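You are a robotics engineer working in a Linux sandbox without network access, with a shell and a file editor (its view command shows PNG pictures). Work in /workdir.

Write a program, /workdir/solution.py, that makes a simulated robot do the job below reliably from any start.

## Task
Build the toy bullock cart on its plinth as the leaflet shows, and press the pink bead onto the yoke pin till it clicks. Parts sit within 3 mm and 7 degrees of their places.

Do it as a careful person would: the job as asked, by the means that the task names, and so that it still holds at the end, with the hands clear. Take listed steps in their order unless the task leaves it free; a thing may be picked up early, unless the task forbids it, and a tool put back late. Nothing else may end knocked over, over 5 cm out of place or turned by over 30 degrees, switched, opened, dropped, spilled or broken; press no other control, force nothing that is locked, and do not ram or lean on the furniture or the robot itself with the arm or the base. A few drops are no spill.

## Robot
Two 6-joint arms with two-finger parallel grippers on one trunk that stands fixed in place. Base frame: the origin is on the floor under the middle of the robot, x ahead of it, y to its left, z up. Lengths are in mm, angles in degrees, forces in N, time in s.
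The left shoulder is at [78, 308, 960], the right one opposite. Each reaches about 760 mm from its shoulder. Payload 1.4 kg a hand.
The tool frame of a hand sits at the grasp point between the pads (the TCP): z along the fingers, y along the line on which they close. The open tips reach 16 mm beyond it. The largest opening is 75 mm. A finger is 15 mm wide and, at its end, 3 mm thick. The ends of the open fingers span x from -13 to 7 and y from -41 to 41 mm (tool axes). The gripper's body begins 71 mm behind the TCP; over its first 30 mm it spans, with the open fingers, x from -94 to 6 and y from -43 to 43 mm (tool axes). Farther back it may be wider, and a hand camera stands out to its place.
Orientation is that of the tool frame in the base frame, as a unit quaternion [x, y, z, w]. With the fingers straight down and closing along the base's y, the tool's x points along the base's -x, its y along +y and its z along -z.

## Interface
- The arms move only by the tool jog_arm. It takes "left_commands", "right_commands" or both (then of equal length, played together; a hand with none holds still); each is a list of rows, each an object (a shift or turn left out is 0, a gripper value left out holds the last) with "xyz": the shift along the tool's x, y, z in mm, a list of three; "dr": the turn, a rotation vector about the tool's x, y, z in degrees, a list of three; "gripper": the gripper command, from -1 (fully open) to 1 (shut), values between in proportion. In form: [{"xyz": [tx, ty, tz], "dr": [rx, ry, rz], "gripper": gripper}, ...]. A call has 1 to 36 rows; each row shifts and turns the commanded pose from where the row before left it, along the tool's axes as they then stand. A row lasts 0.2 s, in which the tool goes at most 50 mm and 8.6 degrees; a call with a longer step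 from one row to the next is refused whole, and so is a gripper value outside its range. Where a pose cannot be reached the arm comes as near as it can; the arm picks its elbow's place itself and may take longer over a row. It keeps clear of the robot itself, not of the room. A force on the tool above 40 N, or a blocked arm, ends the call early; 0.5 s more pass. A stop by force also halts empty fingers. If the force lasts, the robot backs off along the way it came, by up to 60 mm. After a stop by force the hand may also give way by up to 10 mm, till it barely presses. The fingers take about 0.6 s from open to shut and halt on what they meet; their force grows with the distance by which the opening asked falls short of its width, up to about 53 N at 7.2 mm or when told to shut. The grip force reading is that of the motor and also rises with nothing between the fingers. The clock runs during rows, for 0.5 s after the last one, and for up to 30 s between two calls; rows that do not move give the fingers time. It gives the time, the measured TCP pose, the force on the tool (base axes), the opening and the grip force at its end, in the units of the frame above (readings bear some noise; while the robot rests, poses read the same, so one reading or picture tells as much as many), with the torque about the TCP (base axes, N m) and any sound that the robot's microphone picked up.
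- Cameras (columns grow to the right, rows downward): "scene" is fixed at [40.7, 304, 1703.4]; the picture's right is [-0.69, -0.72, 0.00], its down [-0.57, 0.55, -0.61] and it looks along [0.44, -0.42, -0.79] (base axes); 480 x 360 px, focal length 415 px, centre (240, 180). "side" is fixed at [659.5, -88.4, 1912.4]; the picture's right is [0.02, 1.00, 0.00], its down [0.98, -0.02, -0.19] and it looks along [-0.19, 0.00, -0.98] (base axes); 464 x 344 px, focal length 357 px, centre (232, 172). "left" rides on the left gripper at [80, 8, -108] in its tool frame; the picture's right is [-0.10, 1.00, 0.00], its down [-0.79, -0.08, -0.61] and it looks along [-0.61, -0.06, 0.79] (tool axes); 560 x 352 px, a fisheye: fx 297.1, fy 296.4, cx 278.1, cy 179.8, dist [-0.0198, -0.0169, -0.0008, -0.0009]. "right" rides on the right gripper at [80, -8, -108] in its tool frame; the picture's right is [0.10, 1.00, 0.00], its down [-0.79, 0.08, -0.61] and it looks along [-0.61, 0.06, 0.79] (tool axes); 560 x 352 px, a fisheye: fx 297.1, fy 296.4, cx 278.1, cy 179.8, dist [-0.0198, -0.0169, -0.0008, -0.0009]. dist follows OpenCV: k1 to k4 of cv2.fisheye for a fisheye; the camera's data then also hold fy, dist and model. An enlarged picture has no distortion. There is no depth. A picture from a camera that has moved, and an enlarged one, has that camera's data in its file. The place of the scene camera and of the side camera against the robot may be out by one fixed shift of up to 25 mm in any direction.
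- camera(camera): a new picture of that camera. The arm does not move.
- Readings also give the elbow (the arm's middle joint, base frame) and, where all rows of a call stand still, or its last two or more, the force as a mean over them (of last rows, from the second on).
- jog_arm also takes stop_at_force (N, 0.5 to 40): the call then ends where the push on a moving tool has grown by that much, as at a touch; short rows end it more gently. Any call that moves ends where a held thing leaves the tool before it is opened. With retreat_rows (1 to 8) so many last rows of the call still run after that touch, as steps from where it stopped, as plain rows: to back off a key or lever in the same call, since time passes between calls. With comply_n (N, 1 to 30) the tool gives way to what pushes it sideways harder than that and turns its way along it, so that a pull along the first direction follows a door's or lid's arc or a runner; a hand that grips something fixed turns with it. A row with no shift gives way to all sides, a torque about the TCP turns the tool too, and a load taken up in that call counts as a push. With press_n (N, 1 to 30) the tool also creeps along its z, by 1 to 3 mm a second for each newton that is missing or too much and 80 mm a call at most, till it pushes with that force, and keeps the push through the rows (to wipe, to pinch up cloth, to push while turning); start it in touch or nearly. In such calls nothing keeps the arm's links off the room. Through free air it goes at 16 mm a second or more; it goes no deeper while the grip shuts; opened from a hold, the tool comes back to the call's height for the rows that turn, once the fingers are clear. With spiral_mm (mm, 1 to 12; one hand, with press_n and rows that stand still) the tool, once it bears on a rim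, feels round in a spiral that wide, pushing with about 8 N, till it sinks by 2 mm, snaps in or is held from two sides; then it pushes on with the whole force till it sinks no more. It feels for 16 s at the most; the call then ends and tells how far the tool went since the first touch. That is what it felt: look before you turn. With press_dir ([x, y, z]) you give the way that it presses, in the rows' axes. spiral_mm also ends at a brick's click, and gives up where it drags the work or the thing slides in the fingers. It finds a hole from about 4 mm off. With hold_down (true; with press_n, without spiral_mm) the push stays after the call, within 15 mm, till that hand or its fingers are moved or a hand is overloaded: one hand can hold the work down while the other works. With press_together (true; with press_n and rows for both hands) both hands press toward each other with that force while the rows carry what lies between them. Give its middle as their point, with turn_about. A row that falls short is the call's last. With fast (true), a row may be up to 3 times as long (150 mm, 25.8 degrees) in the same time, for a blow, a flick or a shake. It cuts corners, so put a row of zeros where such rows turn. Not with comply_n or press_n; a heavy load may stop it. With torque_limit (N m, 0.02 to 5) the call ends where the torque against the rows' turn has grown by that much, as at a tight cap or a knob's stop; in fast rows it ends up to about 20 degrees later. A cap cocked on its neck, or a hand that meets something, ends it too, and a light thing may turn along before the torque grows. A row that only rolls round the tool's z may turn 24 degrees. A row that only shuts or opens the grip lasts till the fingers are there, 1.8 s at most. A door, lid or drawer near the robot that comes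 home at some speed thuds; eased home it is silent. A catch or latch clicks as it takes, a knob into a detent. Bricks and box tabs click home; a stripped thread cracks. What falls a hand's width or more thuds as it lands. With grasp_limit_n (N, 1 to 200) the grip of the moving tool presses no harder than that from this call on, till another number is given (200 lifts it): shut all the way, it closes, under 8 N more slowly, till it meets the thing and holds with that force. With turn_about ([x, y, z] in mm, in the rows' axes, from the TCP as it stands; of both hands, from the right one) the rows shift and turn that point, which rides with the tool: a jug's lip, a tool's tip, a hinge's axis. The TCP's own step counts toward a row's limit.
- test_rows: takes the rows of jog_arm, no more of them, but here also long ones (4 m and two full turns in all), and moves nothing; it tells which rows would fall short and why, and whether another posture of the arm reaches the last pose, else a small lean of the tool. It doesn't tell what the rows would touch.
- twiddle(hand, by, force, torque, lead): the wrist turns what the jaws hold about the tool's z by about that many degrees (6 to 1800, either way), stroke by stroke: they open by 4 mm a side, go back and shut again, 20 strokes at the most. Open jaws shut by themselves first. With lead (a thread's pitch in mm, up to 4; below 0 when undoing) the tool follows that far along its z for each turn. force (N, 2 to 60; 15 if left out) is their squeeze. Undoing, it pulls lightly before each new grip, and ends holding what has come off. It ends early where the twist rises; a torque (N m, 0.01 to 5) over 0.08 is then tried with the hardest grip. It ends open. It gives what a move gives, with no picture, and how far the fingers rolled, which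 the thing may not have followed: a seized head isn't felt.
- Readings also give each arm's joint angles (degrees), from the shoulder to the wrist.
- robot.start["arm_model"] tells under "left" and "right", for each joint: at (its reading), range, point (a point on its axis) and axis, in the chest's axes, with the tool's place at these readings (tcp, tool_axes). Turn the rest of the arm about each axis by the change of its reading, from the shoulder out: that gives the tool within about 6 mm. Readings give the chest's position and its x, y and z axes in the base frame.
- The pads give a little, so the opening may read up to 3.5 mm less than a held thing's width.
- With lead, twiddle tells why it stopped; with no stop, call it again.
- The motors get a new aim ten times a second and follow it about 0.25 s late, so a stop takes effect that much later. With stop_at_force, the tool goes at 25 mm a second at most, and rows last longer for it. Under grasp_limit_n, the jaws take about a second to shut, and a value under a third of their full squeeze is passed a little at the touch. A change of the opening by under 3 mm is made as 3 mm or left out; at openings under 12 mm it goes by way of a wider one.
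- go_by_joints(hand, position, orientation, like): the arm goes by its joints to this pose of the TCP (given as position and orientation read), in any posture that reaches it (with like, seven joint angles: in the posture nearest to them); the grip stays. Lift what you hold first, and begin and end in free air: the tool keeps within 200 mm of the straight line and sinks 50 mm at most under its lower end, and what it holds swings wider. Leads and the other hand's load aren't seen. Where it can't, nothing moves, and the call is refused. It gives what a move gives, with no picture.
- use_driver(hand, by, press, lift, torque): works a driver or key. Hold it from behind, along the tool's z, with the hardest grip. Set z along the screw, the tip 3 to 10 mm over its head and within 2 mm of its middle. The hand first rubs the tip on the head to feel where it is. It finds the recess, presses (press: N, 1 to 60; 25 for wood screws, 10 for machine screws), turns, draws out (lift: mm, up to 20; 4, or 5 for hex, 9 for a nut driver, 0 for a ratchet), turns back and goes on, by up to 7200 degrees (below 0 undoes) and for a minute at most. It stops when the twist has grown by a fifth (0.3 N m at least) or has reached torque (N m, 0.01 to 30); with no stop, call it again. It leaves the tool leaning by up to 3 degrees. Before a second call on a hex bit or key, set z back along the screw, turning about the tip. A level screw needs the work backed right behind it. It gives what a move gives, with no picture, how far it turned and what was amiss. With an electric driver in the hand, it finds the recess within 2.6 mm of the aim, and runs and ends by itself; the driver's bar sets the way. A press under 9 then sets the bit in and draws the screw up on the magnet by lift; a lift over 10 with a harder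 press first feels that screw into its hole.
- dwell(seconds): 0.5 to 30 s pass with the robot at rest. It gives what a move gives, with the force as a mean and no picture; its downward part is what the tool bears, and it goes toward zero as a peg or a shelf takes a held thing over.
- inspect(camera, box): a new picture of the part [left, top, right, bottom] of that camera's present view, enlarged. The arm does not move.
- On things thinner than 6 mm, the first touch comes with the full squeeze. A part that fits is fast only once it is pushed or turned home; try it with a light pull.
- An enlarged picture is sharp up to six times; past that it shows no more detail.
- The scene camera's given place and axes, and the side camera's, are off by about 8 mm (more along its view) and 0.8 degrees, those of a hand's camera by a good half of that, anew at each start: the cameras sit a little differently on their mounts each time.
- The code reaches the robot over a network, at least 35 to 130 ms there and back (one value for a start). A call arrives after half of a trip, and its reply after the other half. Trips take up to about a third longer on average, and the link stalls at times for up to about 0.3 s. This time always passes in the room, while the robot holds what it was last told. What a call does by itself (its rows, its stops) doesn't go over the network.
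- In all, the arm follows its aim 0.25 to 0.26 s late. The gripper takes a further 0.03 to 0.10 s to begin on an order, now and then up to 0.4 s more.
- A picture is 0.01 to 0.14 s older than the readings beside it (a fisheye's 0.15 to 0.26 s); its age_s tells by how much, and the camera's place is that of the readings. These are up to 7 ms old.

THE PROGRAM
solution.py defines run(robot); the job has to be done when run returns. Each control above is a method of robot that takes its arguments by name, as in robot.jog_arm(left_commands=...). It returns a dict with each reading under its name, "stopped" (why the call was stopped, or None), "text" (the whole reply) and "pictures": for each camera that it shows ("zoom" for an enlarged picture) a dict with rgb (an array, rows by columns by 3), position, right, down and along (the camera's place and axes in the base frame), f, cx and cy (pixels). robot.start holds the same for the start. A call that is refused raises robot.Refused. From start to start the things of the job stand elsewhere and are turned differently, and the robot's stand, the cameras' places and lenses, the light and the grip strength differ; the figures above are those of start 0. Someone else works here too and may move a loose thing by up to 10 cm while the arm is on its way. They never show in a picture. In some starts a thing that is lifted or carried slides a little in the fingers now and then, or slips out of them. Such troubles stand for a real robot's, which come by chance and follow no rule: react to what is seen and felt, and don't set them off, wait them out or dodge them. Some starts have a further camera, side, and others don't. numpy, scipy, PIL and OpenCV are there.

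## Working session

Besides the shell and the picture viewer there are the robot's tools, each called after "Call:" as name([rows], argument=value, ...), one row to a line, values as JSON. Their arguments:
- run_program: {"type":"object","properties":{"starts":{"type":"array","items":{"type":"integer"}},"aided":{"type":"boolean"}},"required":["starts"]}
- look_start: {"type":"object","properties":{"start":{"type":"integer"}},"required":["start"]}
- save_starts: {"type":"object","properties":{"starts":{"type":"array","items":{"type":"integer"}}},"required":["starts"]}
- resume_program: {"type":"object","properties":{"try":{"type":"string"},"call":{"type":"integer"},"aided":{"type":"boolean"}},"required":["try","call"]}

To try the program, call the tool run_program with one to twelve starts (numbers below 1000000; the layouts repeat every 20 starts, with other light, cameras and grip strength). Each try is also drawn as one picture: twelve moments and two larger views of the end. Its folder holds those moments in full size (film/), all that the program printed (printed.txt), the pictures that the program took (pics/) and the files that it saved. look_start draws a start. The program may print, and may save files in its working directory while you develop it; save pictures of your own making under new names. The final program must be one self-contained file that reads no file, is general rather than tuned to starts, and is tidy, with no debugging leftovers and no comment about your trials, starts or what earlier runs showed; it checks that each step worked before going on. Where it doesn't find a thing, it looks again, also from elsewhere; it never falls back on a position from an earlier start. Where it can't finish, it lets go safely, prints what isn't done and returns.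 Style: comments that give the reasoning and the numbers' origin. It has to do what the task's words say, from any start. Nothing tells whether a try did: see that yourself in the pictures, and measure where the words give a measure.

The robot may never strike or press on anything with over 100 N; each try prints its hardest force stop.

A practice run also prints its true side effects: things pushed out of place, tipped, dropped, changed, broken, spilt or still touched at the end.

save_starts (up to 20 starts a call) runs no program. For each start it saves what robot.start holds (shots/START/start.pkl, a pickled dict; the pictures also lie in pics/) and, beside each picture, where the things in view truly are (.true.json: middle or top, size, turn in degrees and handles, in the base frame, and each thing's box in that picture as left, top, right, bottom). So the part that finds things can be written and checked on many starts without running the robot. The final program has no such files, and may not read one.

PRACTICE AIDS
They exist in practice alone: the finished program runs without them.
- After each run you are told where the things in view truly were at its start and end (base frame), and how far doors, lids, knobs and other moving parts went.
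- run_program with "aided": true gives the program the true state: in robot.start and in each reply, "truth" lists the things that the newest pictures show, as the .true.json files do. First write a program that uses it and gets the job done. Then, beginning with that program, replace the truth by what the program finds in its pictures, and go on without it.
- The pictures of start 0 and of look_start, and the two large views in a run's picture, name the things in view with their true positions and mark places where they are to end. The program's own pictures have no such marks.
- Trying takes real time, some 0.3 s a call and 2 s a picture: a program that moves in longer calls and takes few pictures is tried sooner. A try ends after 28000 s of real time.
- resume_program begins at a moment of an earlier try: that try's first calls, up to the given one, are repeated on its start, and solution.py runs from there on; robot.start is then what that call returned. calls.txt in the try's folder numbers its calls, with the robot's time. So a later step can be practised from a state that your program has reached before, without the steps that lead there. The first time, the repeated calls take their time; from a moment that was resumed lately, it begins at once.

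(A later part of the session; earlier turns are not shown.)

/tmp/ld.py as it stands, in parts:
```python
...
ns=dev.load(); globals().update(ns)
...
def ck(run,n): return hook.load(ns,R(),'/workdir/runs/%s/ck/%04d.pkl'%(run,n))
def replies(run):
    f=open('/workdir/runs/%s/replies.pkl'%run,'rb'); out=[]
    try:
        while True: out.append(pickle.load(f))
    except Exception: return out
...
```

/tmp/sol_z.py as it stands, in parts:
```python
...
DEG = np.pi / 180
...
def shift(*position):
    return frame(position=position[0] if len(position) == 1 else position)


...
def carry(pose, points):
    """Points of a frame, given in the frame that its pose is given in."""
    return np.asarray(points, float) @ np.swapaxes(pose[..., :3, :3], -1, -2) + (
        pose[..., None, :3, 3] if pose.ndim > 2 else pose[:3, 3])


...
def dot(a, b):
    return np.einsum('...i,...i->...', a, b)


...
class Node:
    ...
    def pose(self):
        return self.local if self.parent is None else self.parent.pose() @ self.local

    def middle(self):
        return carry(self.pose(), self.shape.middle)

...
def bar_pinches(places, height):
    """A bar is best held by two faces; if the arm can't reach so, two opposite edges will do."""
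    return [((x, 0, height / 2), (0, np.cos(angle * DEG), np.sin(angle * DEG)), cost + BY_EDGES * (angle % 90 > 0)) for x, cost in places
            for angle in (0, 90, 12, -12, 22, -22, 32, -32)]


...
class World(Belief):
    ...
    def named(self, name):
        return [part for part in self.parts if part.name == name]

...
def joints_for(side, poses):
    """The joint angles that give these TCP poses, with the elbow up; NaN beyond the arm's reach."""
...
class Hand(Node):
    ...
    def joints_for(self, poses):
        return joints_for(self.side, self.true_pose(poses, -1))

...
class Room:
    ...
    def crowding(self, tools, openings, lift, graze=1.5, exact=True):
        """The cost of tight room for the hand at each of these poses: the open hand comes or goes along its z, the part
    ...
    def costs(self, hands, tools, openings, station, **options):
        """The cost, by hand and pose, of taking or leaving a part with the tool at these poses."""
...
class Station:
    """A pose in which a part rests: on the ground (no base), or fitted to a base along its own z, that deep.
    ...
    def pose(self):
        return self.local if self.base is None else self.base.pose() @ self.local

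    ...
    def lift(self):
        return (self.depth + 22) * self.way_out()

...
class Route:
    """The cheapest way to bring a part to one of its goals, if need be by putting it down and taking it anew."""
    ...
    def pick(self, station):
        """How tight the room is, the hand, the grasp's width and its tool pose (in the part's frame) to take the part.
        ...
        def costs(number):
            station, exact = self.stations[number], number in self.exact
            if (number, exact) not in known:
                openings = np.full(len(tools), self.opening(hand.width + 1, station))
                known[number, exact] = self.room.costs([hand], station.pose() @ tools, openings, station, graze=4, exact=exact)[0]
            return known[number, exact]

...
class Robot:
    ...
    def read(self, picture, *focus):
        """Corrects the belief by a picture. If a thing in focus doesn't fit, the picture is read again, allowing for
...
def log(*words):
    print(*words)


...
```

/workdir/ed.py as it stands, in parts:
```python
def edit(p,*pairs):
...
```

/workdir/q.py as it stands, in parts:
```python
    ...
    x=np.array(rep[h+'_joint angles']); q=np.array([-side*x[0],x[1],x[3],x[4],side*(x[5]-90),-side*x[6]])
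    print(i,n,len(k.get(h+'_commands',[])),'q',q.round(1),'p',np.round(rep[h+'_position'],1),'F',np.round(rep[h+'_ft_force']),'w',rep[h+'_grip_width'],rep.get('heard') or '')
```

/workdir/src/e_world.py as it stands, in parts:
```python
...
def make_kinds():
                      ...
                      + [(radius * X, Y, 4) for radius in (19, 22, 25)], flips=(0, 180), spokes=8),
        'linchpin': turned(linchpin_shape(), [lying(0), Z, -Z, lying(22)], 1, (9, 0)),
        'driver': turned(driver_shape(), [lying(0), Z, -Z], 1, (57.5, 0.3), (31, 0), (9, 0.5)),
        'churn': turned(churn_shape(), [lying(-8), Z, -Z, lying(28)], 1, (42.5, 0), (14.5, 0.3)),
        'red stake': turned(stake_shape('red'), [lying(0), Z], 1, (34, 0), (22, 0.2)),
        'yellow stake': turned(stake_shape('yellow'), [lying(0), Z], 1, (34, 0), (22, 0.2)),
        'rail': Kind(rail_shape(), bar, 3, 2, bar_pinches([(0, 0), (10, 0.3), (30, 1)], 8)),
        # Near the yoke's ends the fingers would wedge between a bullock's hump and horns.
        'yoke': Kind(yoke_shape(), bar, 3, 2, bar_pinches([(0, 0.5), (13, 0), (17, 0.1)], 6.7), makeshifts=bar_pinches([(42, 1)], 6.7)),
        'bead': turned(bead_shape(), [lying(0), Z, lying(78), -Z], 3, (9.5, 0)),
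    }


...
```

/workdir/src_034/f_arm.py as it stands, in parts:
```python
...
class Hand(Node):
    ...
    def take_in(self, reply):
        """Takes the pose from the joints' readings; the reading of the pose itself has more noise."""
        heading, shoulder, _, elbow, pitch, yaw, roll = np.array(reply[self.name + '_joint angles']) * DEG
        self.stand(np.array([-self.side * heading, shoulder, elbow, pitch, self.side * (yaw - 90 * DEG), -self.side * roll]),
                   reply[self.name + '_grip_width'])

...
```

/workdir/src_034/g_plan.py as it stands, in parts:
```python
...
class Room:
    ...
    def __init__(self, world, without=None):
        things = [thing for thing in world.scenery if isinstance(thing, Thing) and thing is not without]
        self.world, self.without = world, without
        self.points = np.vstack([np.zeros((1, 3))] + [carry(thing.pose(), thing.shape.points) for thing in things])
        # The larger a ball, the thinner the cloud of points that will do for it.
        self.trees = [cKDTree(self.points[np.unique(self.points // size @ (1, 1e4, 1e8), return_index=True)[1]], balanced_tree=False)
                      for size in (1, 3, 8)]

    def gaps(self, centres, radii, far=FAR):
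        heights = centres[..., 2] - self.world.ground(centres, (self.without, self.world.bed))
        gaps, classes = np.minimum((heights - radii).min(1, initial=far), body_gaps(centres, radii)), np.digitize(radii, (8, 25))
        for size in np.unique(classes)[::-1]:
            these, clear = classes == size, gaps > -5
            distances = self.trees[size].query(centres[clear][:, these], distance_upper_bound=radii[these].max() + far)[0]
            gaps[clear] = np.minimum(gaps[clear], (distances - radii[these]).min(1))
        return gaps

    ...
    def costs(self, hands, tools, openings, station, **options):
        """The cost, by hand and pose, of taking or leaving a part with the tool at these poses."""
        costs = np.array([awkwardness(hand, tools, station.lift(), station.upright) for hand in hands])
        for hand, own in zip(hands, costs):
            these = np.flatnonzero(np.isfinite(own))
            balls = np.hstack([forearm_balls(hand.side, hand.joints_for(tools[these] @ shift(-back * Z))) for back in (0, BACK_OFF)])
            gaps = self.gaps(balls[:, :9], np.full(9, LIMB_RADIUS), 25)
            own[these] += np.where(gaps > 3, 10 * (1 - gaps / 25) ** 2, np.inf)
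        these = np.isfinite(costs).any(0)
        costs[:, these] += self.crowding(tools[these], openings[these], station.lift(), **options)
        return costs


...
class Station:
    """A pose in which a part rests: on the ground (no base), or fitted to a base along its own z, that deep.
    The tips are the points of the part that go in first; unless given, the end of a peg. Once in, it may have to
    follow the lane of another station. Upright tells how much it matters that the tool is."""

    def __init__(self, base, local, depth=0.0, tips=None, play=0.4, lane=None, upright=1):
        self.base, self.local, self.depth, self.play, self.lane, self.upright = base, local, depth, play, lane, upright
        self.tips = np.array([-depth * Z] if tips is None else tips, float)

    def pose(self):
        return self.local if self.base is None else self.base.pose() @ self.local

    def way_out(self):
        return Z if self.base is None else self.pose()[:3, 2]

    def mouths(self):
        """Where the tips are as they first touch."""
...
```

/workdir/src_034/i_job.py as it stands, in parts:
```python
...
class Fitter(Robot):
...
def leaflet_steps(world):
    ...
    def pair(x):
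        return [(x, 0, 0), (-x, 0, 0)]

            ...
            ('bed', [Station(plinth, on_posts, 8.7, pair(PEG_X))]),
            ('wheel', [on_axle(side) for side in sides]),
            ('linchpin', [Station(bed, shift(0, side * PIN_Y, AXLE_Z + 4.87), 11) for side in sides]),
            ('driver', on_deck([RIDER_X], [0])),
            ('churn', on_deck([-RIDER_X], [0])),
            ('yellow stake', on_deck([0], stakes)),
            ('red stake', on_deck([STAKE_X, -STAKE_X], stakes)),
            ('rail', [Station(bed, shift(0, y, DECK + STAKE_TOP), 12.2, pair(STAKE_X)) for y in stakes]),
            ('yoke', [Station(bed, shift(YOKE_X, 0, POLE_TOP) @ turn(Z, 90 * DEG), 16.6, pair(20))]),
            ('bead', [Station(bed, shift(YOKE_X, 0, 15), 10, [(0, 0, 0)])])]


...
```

```bash
cd /workdir && cat /tmp/ld.py /tmp/y.py; cat dry.py; sed -n 135,256p src/e_world.py
```

```text
import sys,os; sys.path.insert(0,'/workdir')
import dev,hook,pickle,numpy as np,time,cv2
ns=dev.load(); globals().update(ns)
np.set_printoptions(suppress=True,linewidth=200,precision=2,legacy='1.25')
class R:
    class Refused(Exception): pass
def ck(run,n): return hook.load(ns,R(),'/workdir/runs/%s/ck/%04d.pkl'%(run,n))
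def replies(run):
    f=open('/workdir/runs/%s/replies.pkl'%run,'rb'); out=[]
    try:
        while True: out.append(pickle.load(f))
    except Exception: return out
def after(run,c,upto):
    rob=hook.Replay(run,upto)
    for _ in range(c): pickle.load(rob.f)
    rob.n=c; job=hook.load(ns,rob,'/workdir/runs/%s/ck/%04d.pkl'%(run,c)); ns['log']=ns['print']=lambda *w:None
    try: job.build()
    except hook.Stop as e: print('  end',e)
    return job
def nearest(job,hand,without=None,n=3,joints=None):
    room=Room(job.world,without); q=hand.joints if joints is None else joints
    c,r=job.balls(hand,q[None],hand.width); g=np.array([room.gaps(c[:,k:k+1],r[k:k+1])[0] for k in range(len(HAND_BALLS)+6)])
    for k in np.argsort(g)[:n]: print('   ball',HAND_BALLS[k].round() if k<len(HAND_BALLS) else 'arm%d'%(k-len(HAND_BALLS)),'at',c[0,k].round(),'gap %.1f'%g[k])
exec(open('/tmp/ld.py').read())
import re
ns['log']=lambda *w:None
def near(job,hand,q,w,without):
    c,r=arm_balls(hand.side,q[None],[w]); c=carry(hand.true_pose(link_poses(hand.side,q)[-1])@inverse(link_poses(hand.side,q)[-1]),c[0]); out=[]
    for t in job.world.scenery:
        if isinstance(t,Thing) and t is not without:
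            P=carry(t.pose(),t.shape.points); d=cdist(c,P)-r[:,None]; i,j=np.unravel_index(d.argmin(),d.shape)
            if d[i,j]<5: out.append('%s %.1f at %s ball %s'%(t.name,d[i,j],t.shape.points[j].round(),HAND_BALLS[i,[0,2,3]].round(1)))
    return out
for run in ('032_start59','033_start44','033_start48'):
    L=open(f'/workdir/runs/{run}/log.txt').read().splitlines()
    i=[k for k,l in enumerate(L) if '] pick yoke' in l][0]
    c=[int(l.split()[-2]) for l in L[:i] if 'CHECKPOINT' in l][-1]
    job=ck(run,c); yoke=job.world.named('yoke')[0]; st=dict(job.steps)['yoke']
    route,hand,width,grasp=job.choose_grasp(yoke,st); tool=yoke.pose()@grasp
    hand.stand(hand.joints_for(tool),width-1); yoke.parent,yoke.local,hand.held=hand,inverse(grasp),yoke
    station,copy=route.put(hand); tool=station.pose()@copy@grasp; q=hand.joints_for(tool)
    print(run,grasp[:3,3],grasp[:3,2],grasp[:3,0],hand.errors[:6]+hand.errors[6:])
    for w in (0,9,14,20): print('   ',w,near(job,hand,q,width-1+w,yoke))
"""kinematic dry run: plans every step of a layout and teleports the parts"""
import sys,time; sys.path.insert(0,'/workdir')
import dev,numpy as np
NS=dev.load(); globals().update(NS); np.set_printoptions(suppress=True,linewidth=200,precision=2,legacy='1.25')
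LL=dev.pk('/workdir/layouts'); OUT=[]
NS['log']=lambda *w: OUT.append(' '.join(map(str,w))) if w[0]=='plinth to' else None
KINDS=make_kinds(); NS['make_kinds']=lambda:KINDS
class Stub:
    class Refused(Exception): pass
    def __init__(s,start): s.start=dev.pk('/workdir/shots/%d/start'%start)
class Dry(Job):
    noise=1
    def __init__(s,start):
        super().__init__(Stub(start)); W=s.world; L=LL[start]; s.rng=np.random.default_rng(start); s.moves=0; s.fails=[]; s.total=0
        lo=L['tb'][1]; W.table.shape=Shape([box('table',(lo[0],lo[0]+900),(lo[1],lo[1]+1185),(-1,0))],50,100)
        for k,t in enumerate([W.table,W.leaflet,W.left_tray,W.right_tray,W.plinth]+W.parts):
            pose=L[k][1] if k in L else shift(600,-400,756)
            if t in W.racked: pass
            else: t.parent=None; t.local=pose
            W.scenery.append(t)
    def locate(s,t): pass
    def survey(s): pass
    def bring(s,part,goals):
        text=''; t0=time.time()
        try:
            for _ in range(5):
                route,hand,width,grasp=s.choose_grasp(part,goals); text+='' if route.spare==14 else ' s%d'%route.spare; tool=part.pose()@grasp; s.moves+=1
                text+=' %s%.0f(%.0f)'%(hand.name[0].upper(),route.cost,angle_between(tool[:3,2],-Z)/DEG); s.total+=route.cost*(_==0)
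                hand.stand(hand.joints_for(tool),width-1.3); part.grips.append((hand,grasp))
                err=turn(Y,s.rng.normal()*1.5*DEG*s.noise)@shift(s.rng.normal(size=3)*(1.2,0,1.2)*s.noise)
                part.parent,part.local,hand.held=hand,err@inverse(grasp),part
                try: station,copy=route.put(hand)
                finally: hand.held=None
                tool=station.pose()@copy@inverse(part.local); q=hand.joints_for(tool)
                text+='>%s(%.0f e%.0f)'%('' if goals and station in goals else 'via[%.0f %.0f %.1f]'%(*station.pose()[:2,3],station.pose()[2,2]),angle_between(tool[:3,2],-Z)/DEG,q[2]/DEG)
                part.must_click=part.must_click and station not in (goals or []); part.parent=station.base; part.local=station.local@copy; hand.stand(s.PARKED*(hand.side,1,1,1,1,1),75)
                if part.name=='bead' and station in (goals or []):
                    part.must_click=True; route,hand,width,grasp=s.choose_grasp(part,[station]); part.must_click=False; tool=part.pose()@grasp; hand.stand(hand.joints_for(tool),14)
                    way=unit(0.35*tool[:3,2]-Z); T=link_poses(hand.side,hand.joints+1e-4*np.eye(7,6))[-1]@shift(inverse(grasp)[:3,3]); rates=(T[:6,:3,3]-T[6,:3,3])/1e-4
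                    for F in range(10,36):
                        lead=F*(rates@way)/STIFFNESS; lead+=BAND*np.clip(3*lead/BAND,-1,1)
                        if np.linalg.norm(rotvec(inverse(T[6])@link_poses(hand.side,hand.joints+lead)[-1]))>19.7*DEG: break
                    text+=' PRESS lean %.0f e%.0f max %d N'%(angle_between(tool[:3,2],-Z)/DEG,hand.joints[2]/DEG,F-1)
                if goals is None or station in goals: return station
            raise Trouble('no nearer')
        except Trouble as e:
            text+=' FAIL '+str(e)[:40]; s.fails.append(part.name)
            if goals: part.parent=goals[0].base; part.local=goals[0].local; return goals[0]
            s.world.hide(part)
        finally: OUT.append('%s%s:%s'%(part.name.replace(' stake',''),'*'*(goals is None),text))
    def run(s):
        while True:
            name,step=s.next_step()
            if name=='check': return
            step()
if __name__=='__main__':
    for start in map(int,sys.argv[1:]):
        del OUT[:]; t=time.time(); job=Dry(start); job.run()
        print('==',start,'moves',job.moves,'total %.0f'%job.total,'fails',job.fails,'%.0f s'%(time.time()-t)); print('  ',' | '.join(OUT),flush=True)

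    def doubt_all(self):
        """A failure may come from a wrong belief, so the next pictures get more weight against all that could mislead."""
        for hand in self.hands:
            self.spread[hand.slots, hand.slots] += np.diag(np.r_[hand.LASTING / 2, hand.WANDERING / 2] ** 2)
        for thing in self.leaflet, self.left_tray, self.right_tray, self.plinth:
            thing.jolt(1.5)

    def hide(self, thing):
        self.scenery = [other for other in self.scenery if not other.rides_on(thing)]

    def lose(self, thing):
        """A thing that isn't where it was believed to be has no place till it is found again."""
        self.hide(thing)
        thing.hand_over(None)
        thing.checked = False

    def ground(self, points, without=()):
        """The height of what lies under the points: table, tray, plinth or bed."""
        height = np.full(points.shape[:-1], float(TABLE_TOP))
        for slab, half, top in ((self.left_tray, TRAY_HALF, 0), (self.right_tray, TRAY_HALF, 0), (self.plinth, PLINTH_HALF, SLAB),
                                (self.bed, DECK_HALF, DECK)):
            if slab in self.scenery and slab not in without and (slab is not self.bed or slab.parent is not None):
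                height[np.all(abs(carry(inverse(slab.pose()), points)[..., :2]) < half, -1)] = slab.pose()[2, 3] + top
        return height

    def settle(self, shape, poses):
        """The poses, raised or lowered till the shape just touches the ground."""
        points = carry(poses, shape.extremes)
        ground = TABLE_TOP if shape.reach > 140 else self.ground(points)
        return shift((ground - points[..., 2]).max(-1)[..., None] * Z) @ poses

    def overhang(self, thing):
        """How far a loose thing's middle lies beyond all that it could rest on. From one side, a turned part looks
        much the same whether it leans toward the camera or away; only a pose that it can keep is likely."""
        points = carry(thing.pose(), thing.shape.points)
        heights = np.maximum(points[:, 2] - self.ground(points), 0)
        feet = points[heights < heights.min() + 1.5 + 0.15 * thing.shape.reach] - thing.middle()
        return max(0, -(feet[:, :2] @ unit(SPREAD_OUT[::9, :2]).T).max(0).min()) * (thing.parent is None)

    def on_table(self, points, margins):
        """Whether the points lie over the table, at least that far from its near edge and from its sides."""
        low, high = self.table.shape.points.min(0)[:2] + margins, self.table.shape.points.max(0)[:2] - margins
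        points = carry(inverse(self.table.pose()), points)[..., :2]
        return np.all((points > low) & (points < high), -1)

    def see_table(self, pictures):
        """Takes the rectangle round all large blue patches before the robot for the table; its near edge sets the direction."""
        points = []
        for picture in pictures:
            hue = opponent(picture.reduced(2).rgb)[..., 1:]
            blue = cv2.morphologyEx(np.uint8(np.all((hue < (-0.05, -0.07)) & (hue > -0.5), -1)), cv2.MORPH_OPEN, np.ones((5, 5)))
            _, labels, sizes, _ = cv2.connectedComponentsWithStats(blue)
            for label in np.flatnonzero(sizes[1:, 4] > 0.02 * blue.size):
                patch = picture.level_points(2 * np.argwhere(labels == label + 1)[:, ::-1] + 0.5, TABLE_TOP)
                if np.mean(np.all(abs(patch[:, :2] - (600, 0)) < (250, 500), 1)) > 0.1:
                    points.append(patch)
        points = np.vstack(points)
        points = points[(abs(points[:, 0] - 550) < 350) & (abs(points[:, 1]) < 900)]
        poses = shift(0, -50, TABLE_TOP) @ turn(Z, np.arange(-10, 10, 0.5) * DEG)
        points = carry(inverse(poses), points[ConvexHull(points[:, :2]).vertices])
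        best = np.argmax(points[..., 0].min(1))
        (near, right, _), left = points[best].min(0), points[best, :, 1].max()
        self.table.shape = Shape([box('table', (near, near + 900), (right, left), (-1, 0))], 50, 100)
        self.place(self.table, None, poses[best], 0, 0)

    def place(self, thing, parent, local, degrees, mm):
        """Enters a thing as found there, with the parts that are racked on it or fitted to it."""
        thing.put(parent, local, degrees, mm)
        self.hide(thing)
        self.scenery += [thing] + [part for part in self.parts if part is not thing and part.rides_on(thing)]

    def try_out(self, thing, odds, parent, local):
        """Enters a thing at a guessed pose and fits it to the picture. Returns the share of its edges found."""
        picture = odds.picture
        if parent is not None:
            self.place(thing, parent, local, 2, np.array([0.5, 0.5, 0.3]))
        elif thing.large:
            self.place(thing, None, local, np.array([0.1, 0.1, 8]), np.array([40, 40, 0.1]))
        else:
            # Near the edge of a tray it may well lean on that edge.
            uneven = np.ptp(self.ground(thing.shape.reach * SPREAD_OUT + carry(local, thing.shape.middle))) > 0
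            self.place(thing, None, local, np.array([14, 14, 20] if uneven else [4, 4, 20]), np.array([25, 25, 5 if uneven else 1.2]))
        group = [other for other in self.scenery if other.rides_on(thing)]
        pixels = thing.shape.reach * picture.focal / picture.project(thing.middle())[1]
        moved = np.zeros(len(self.spread))
        for size in [size for size in (4, 2) if pixels > 25 * size]:
            moved = self.fit(picture.reduced(size), group, self.spread, moved, [(4, 3, 2.5, 2), (2.5, 2, 1.5)], 150)[0]
        _, self.spread, edges = self.fit(picture, group, self.spread, moved, [(3, 2.5, 2), (2, 1.5, 1.2)], 250)
        return sum(e.support * e.worth.sum() for e in edges) / (sum(e.worth.sum() for e in edges) + 2)

    def find(self, thing, all_odds, allowed, believed=()):
        """Seeks a thing in these pictures, at the allowed points, and enters it if it is there."""
        shape, guesses = thing.shape, []
        for odds in all_odds:
            for seed in odds.seeds(shape, allowed, 2 if thing.large else 5):
                guesses += [(score, odds, None, pose) for score, pose in odds.best_poses(
                    shape, thing.kind.turns, seed, lambda poses: self.settle(shape, poses), 3)]
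            for base, local in [*thing.homes, *thing.seats, *believed]:
                pose = local if base is None else base.pose() @ local
                if (base is None or base in self.scenery) and allowed(carry(pose, shape.middle)):
                    guesses.append((1.2 * odds.score(shape, pose[None], 1)[0], odds, base, local))
        before, best, area = self.remember(), (0, None), np.median([shape.face(way)[2] for way in (50, 100, 150)])
        for score, odds, parent, local in sorted(guesses, key=lambda guess: -guess[0])[:5 if thing.large else 15]:
            if 0.55 * score / area > best[0]:      # else it could hardly win
                thing.support = support = self.try_out(thing, odds, parent, local)
                thing.merit = merit = odds.score(shape, thing.pose()[None], 0.5)[0] / area * support ** 3
                DEBUG.append((thing.name, score, support, 100 * merit, thing.middle()))
                if support > self.FAIR + 0.05 and merit > 0.12 and self.on_table(thing.middle(), (-5, 20)):
                    # Of two poses that fit alike, the one in a rack or seat is the likelier.
                    merit *= max(0.4, 1 - self.overhang(thing) / 8) if parent is None else 1.3
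                    if merit > best[0]:
                        best = merit, self.remember()
                self.restore(before)
        if best[0] > 0:
            self.restore(best[1])
            for odds in all_odds:
                odds.add([other for other in self.scenery if other.rides_on(thing)])
        return best[0] > 0


DEBUG = []
```

```bash
cd /workdir && cat > /tmp/y2.py <<'E'
exec(open('/tmp/ld.py').read())
ns['log']=lambda *w:None
def show(run):
    L=open(f'/workdir/runs/{run}/log.txt').read().splitlines()
    i=[k for k,l in enumerate(L) if '] pick yoke' in l][0]
    c=[int(l.split()[-2]) for l in L[:i] if 'CHECKPOINT' in l][-1]
    job=ck(run,c); yoke=job.world.named('yoke')[0]; st=dict(job.steps)['yoke']
    k=ns['make_kinds']()['yoke']; yoke.kind.pinches,yoke.kind.makeshifts,yoke.kind.grasps=k.pinches,k.makeshifts,{}
    print(run,'yoke at',yoke.middle())
    rest=Station(None,yoke.pose(),12)
    for spare,mk in ((14,False),(8,False),(9,True)):
        t=time.time()
        route=Route(job.world,job.hands,yoke,None if mk else st,spare,mk); ch=route.pick(rest)
        if ch is None: print('  ',spare,mk,None); continue
        tool=yoke.pose()@ch[3]
        print('  ',spare,mk,'tight %.1f'%ch[0],ch[1].name,'cost %.1f'%route.cost,'direct' if route.next in st else 'via','grasp',ch[3][:3,3],'z',tool[:3,2],'w %.1f'%ch[2],'q',(ch[1].joints_for(tool)/DEG).round(),'%.0fs'%(time.time()-t))
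for run in sys.argv[1:]: show(run)
E
python /tmp/y2.py 034_start70 032_start59 & python /tmp/y2.py 034_start61 033_start48; wait
```

```text
034_start61 yoke at [ 634.15 -264.12  767.54]
   14 False tight 4.6 right cost 13.9 direct grasp [-12.83  -4.81  15.25] z [ 0.32  0.35 -0.88] w 13.1 q [  4.  59.  64.  35.  19. -94.] 18s
   8 False tight 6.0 right cost 14.2 direct grasp [-13.45  -4.1   13.49] z [ 0.32  0.35 -0.88] w 13.1 q [  4.  60.  64.  35.  19. -94.] 18s
   9 True None
033_start48 yoke at [ 561.99 -221.73  768.  ]
   14 False tight 2.1 right cost 6.2 direct grasp [-10.25  -0.    15.04] z [ 0.05  0.51 -0.86] w 11.4 q [  6.  56.  67.  49.  31. -85.] 2s
   8 False tight 2.1 right cost 6.2 direct grasp [-10.25  -0.    15.04] z [ 0.05  0.51 -0.86] w 11.4 q [  6.  56.  67.  49.  31. -85.] 2s
   9 True tight 0.1 right cost 7.4 via grasp [40.59  0.   16.78] z [ 0.06 -0.1  -0.99] w 11.4 q [ 3. 56. 67. 53. -4. 90.] 1s
034_start70 yoke at [ 590.81 -174.01  767.29]
   14 False tight 5.2 right cost 15.6 direct grasp [12.83 -4.81 15.25] z [ 0.35 -0.29 -0.89] w 13.1 q [ 14.  58.  65.  45. -19. 105.] 19s
   8 False tight 6.2 right cost 15.5 direct grasp [13.45 -4.1  13.49] z [ 0.35 -0.29 -0.89] w 13.1 q [ 14.  58.  65.  45. -19. 105.] 18s
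   9 True None
032_start59 yoke at [ 636.68 -234.64  767.63]
   14 False tight 4.6 right cost 14.3 direct grasp [-12.83  -4.81  15.25] z [ 0.36  0.3  -0.88] w 13.1 q [  9.  57.  69.  28.  17. -80.] 16s
   8 False tight 6.2 right cost 14.8 direct grasp [-13.45  -4.1   13.49] z [ 0.36  0.3  -0.88] w 13.1 q [  9.  57.  69.  28.  17. -80.] 16s
   9 True None
```

```bash
cd /workdir && for r in runs/02[5-9]_* runs/03*; do [ -f $r/log.txt ] && grep -h "pick yoke\|pick rail\|  roll \|width" $r/log.txt | awk -v r=$r '/pick (yoke|rail)/{p=$0;n=0;next} /width/{if(p){w=$NF}} / roll /{ if(p){ if(n==0) printf("\n%s %s w %s :", r, substr(p,index(p,"pick"),110), w); n++; printf(" %s/%s=%s(%s)",$4,$6,$7,$9)}}'; done | cut -c1-330
```

```text
runs/026_start4 pick yoke right cost 11.9 direct w 13.1 at [ 637. -327.  779.] z [ 0.35  0.49 -0.8 ] grasp [41. -4. 14.] q [ - w 12.2 : 0/25=0.77(-155.1) 6/25=0.76(-155.6) 13/25=0.76(-156.0) 19/25=0.76(-157.0) 25/25=0.75(-157.9)
runs/027_start4 pick yoke right cost 10.1 direct w 13.1 at [ 634. -319.  778.] z [ 0.38  0.1  -0.92] grasp [35. -4. 14.] q [-8 w 12.5 : 0/23=0.86(20.8) 8/23=0.86(20.4) 15/23=0.86(19.9) 23/23=0.86(19.5)
runs/028_start33 pick rail right cost 10.1 direct w 13.4 at [ 559. -220.  781.] z [ 0.23 -0.1  -0.97] grasp [-1. -3. 17.] q [ 1 w 11.2 : 0/12=0.83(-175.1) 6/12=0.84(-176.9) 12/12=0.84(-179.0)
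runs/028_start33 pick yoke right cost 13.8 direct w 12.5 at [ 605. -212.  779.] z [ 0.2   0.5  -0.84] grasp [-10.  -2.  15.] q  w 10.6 : 0/14=0.76(-179.4) 7/14=0.76(179.9) 14/14=0.79(176.1)
runs/032_start46 pick rail right cost 10.3 direct w 13.4 at [ 603. -318.  781.] z [ 0.21 -0.12 -0.97] grasp [-1. -3. 17.] q [   w 11.3 : 0/8=0.83(-176.3) 8/8=0.83(-177.5)
runs/032_start59 pick rail right cost 12.2 direct w 13.4 at [ 590. -236.  779.] z [ 0.21  0.1  -0.97] grasp [ 1. -2. 15.] q [ 1 w 11.2 : 0/9=0.83(-177.1) 5/9=0.83(-177.6) 9/9=0.83(-178.1)
runs/032_start59 pick yoke right cost 13.6 direct w 13.1 at [ 632. -222.  780.] z [ 0.36  0.3  -0.88] grasp [-13.  -5.  15.] q  w 10.8 : 0/23=0.71(-166.7) 8/23=0.85(-179.0) 15/23=0.84(179.0) 23/23=0.81(174.3)
runs/033_start44 pick rail right cost 10.7 direct w 13.4 at [ 591. -267.  781.] z [ 0.2  -0.11 -0.97] grasp [-1. -3. 17.] q [ 1 w 11.3 : 0/18=0.7(-170.0) 6/18=0.7(-175.0) 12/18=0.76(-175.7) 18/18=0.78(-178.6)
runs/033_start44 pick yoke right cost 12.8 direct w 12.5 at [ 628. -309.  780.] z [ 0.22  0.1  -0.97] grasp [43. -3. 16.] q [   w 11.1 : 0/10=0.85(-175.5) 5/10=0.85(-176.0) 10/10=0.84(-177.1)
runs/034_start61 pick rail right cost 10.9 direct w 13.4 at [ 584. -265.  779.] z [ 0.2   0.13 -0.97] grasp [ 1. -2. 15.] q [   w 11.3 : 0/9=0.83(178.9) 5/9=0.78(178.7) 9/9=0.78(178.4)
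runs/034_start70 pick yoke right cost 18.9 direct w 13.1 at [ 587. -153.  777.] z [ 0.35 -0.3  -0.89] grasp [-21.  -4.  13.] q  w 10.8 : 0/20=0.14(20.2) 7/20=0.14(13.2) 14/20=0.13(6.4) 20/20=0.09(-0.3)
```

```bash
cd /workdir && cp -r src src_034b && python - <<'E'
from ed import edit
edit('g',
("""        self.points = np.vstack([np.zeros((1, 3))] + [carry(thing.pose(), thing.shape.points) for thing in things])
        # The larger a ball, the thinner the cloud of points that will do for it.
        self.trees = [cKDTree(self.points[np.unique(self.points // size @ (1, 1e4, 1e8), return_index=True)[1]], balanced_tree=False)
                      for size in (1, 3, 8)]
""",
"""        points = np.vstack([np.eye(3)] + [carry(thing.pose(), thing.shape.points) for thing in things])
        normals = np.vstack([-np.eye(3)] + [thing.shape.normals @ thing.pose()[:3, :3].T for thing in things])
        # The larger a ball, the thinner the cloud of points that will do for it.
        shares = [np.unique(points // size @ (1, 1e4, 1e8), return_index=True)[1] for size in (1, 3, 8)]
        self.trees, self.normals = [cKDTree(points[share], balanced_tree=False) for share in shares], normals[shares[0]]

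    def within(self, points):
        \"\"\"Whether points near a surface lie under it.\"\"\"
        nearest = self.trees[0].query(points, 3)[1]
        return np.all(dot(points[:, None] - self.trees[0].data[nearest], self.normals[nearest]) < 0, 1)
"""),
("""            distances = self.trees[size].query(centres[clear][:, these], distance_upper_bound=radii[these].max() + far)[0]
""",
"""            points = centres[clear][:, these]
            distances = self.trees[size].query(points, distance_upper_bound=radii[these].max() + far)[0]
            near = (distances < 4) & (size == 0)        # a fingertip's ball is small enough to vanish in a batten
            distances[near] *= 1 - 2 * self.within(points[near])
"""),
("""        costs[:, these] += self.crowding(tools[these], openings[these], station.lift(), **options)
""",
"""        costs[:, these] += self.crowding(shift(station.drop * Z) @ tools[these], openings[these], station.lift(), **options)
"""),
("""    follow the lane of another station. Upright tells how much it matters that the tool is.\"\"\"

    def __init__(self, base, local, depth=0.0, tips=None, play=0.4, lane=None, upright=1):
        self.base, self.local, self.depth, self.play, self.lane, self.upright = base, local, depth, play, lane, upright
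        self.tips = np.array([-depth * Z] if tips is None else tips, float)
""",
"""    follow the lane of another station. Upright tells how much it matters that the tool is, drop how far the part may
    be left to slide by itself.\"\"\"

    def __init__(self, base, local, depth=0.0, tips=None, play=0.4, lane=None, upright=1, drop=0.0):
        self.base, self.local, self.depth, self.play, self.lane, self.upright = base, local, depth, play, lane, upright
        self.tips, self.drop = np.array([-depth * Z] if tips is None else tips, float), drop
"""))
edit('i',("16.6, pair(20))]),","16.6, pair(20), drop=2.5)]),"))
edit('e',("bar_pinches([(0, 0.5), (13, 0), (17, 0.1)], 6.7)","bar_pinches([(0, 0), (7, 0), (14, 0)], 6.7)"))
E
grep -n "room.points\|\.points\b" src/h_move.py src/i_job.py | grep -i room
sed -i 's/job=ck(run,c); yoke/job=ck(run,c); [setattr(s,"drop",2.5*(n=="yoke")) for n,ss in job.steps for s in ss]; yoke/' /tmp/y2.py
python /tmp/y2.py 034_start70 032_start59 & python /tmp/y2.py 034_start61 033_start48; wait
```

```text
034_start61 yoke at [ 634.15 -264.12  767.54]
   14 False tight 1.1 right cost 13.0 direct grasp [ 8.41 -5.03 15.8 ] z [ 0.35  0.14 -0.92] w 13.1 q [  6.  59.  65.  33.   7. -92.] 18s
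   8 False tight 0.7 right cost 12.6 direct grasp [ 8.41 -5.03 15.8 ] z [ 0.35  0.14 -0.92] w 13.1 q [  6.  59.  65.  33.   7. -92.] 18s
   9 True None
033_start48 yoke at [ 561.99 -221.73  768.  ]
   14 False tight 0.6 right cost 4.2 direct grasp [10.55  0.   14.29] z [ 0.06  0.32 -0.95] w 11.4 q [  8.  56.  67.  51.  19. -84.] 2s
   8 False tight 0.5 right cost 4.1 direct grasp [10.55  0.   14.29] z [ 0.06  0.32 -0.95] w 11.4 q [  8.  56.  67.  51.  19. -84.] 2s
   9 True tight 0.1 right cost 7.4 via grasp [40.59  0.   16.78] z [ 0.06 -0.1  -0.99] w 11.4 q [ 3. 56. 67. 53. -4. 90.] 1s
034_start70 yoke at [ 590.81 -174.01  767.29]
   14 False tight 1.5 right cost 15.0 direct grasp [-11.17  -4.81  15.25] z [ 0.35 -0.29 -0.89] w 13.1 q [ 17.  59.  62.  47. -20. 108.] 19s
   8 False tight 1.0 right cost 14.5 direct grasp [-11.17  -4.81  15.25] z [ 0.35 -0.29 -0.89] w 13.1 q [ 17.  59.  62.  47. -20. 108.] 19s
   9 True None
032_start59 yoke at [ 636.68 -234.64  767.63]
   14 False tight 1.7 right cost 13.3 direct grasp [11.17 -4.81 15.25] z [ 0.36  0.3  -0.88] w 13.1 q [  6.  56.  70.  28.  18. -82.] 17s
   8 False tight 1.0 right cost 12.7 direct grasp [11.17 -4.81 15.25] z [ 0.36  0.3  -0.88] w 13.1 q [  6.  56.  70.  28.  18. -82.] 16s
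   9 True None
```

```bash
cd /workdir && cat > /tmp/s3.py <<'E'
exec(open('/tmp/ld.py').read())
import re,collections
out=collections.defaultdict(list)
for run in ('032_start59','032_start46','033_start44','033_start48','034_start61','034_start70'):
    R_=replies(run); L=open(f'/workdir/runs/{run}/log.txt').read().splitlines()
    for l in L:
        m=re.match(r'\[(\d+) .*\] pick (.*) (left|right) cost',l)
        if m: name,h=m[2],m[3]
        m=re.match(r'\[(\d+) .*\]\s+width',l)
        if m:
            n=int(m[1]); a,b=R_[n-1],R_[n]
            ra=[x for x in a if isinstance(x,dict) and h+'_position' in x][0]; rb=[x for x in b if isinstance(x,dict) and h+'_position' in x]
            if rb and rb[0][h+'_grip_width']>1:
                d=np.subtract(rb[0][h+'_position'],ra[h+'_position']); out[name].append((round(d[2]),round(np.hypot(d[0],d[1])),round(rb[0][h+'_ft_force'][2])))
for k,v in out.items(): print(k,sorted(v))
E
python /tmp/s3.py
```

```text
Traceback (most recent call last):
  File "/tmp/s3.py", line 12, in <module>
    ra=[x for x in a if isinstance(x,dict) and h+'_position' in x][0]; rb=[x for x in b if isinstance(x,dict) and h+'_position' in x]
       ~~~~~~~~~~~~~~~~~~~~~~~~~~~~~~~~~~~~~~~~~~~~~~~~~~~~~~~~~~~^^^
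IndexError: list index out of range
```

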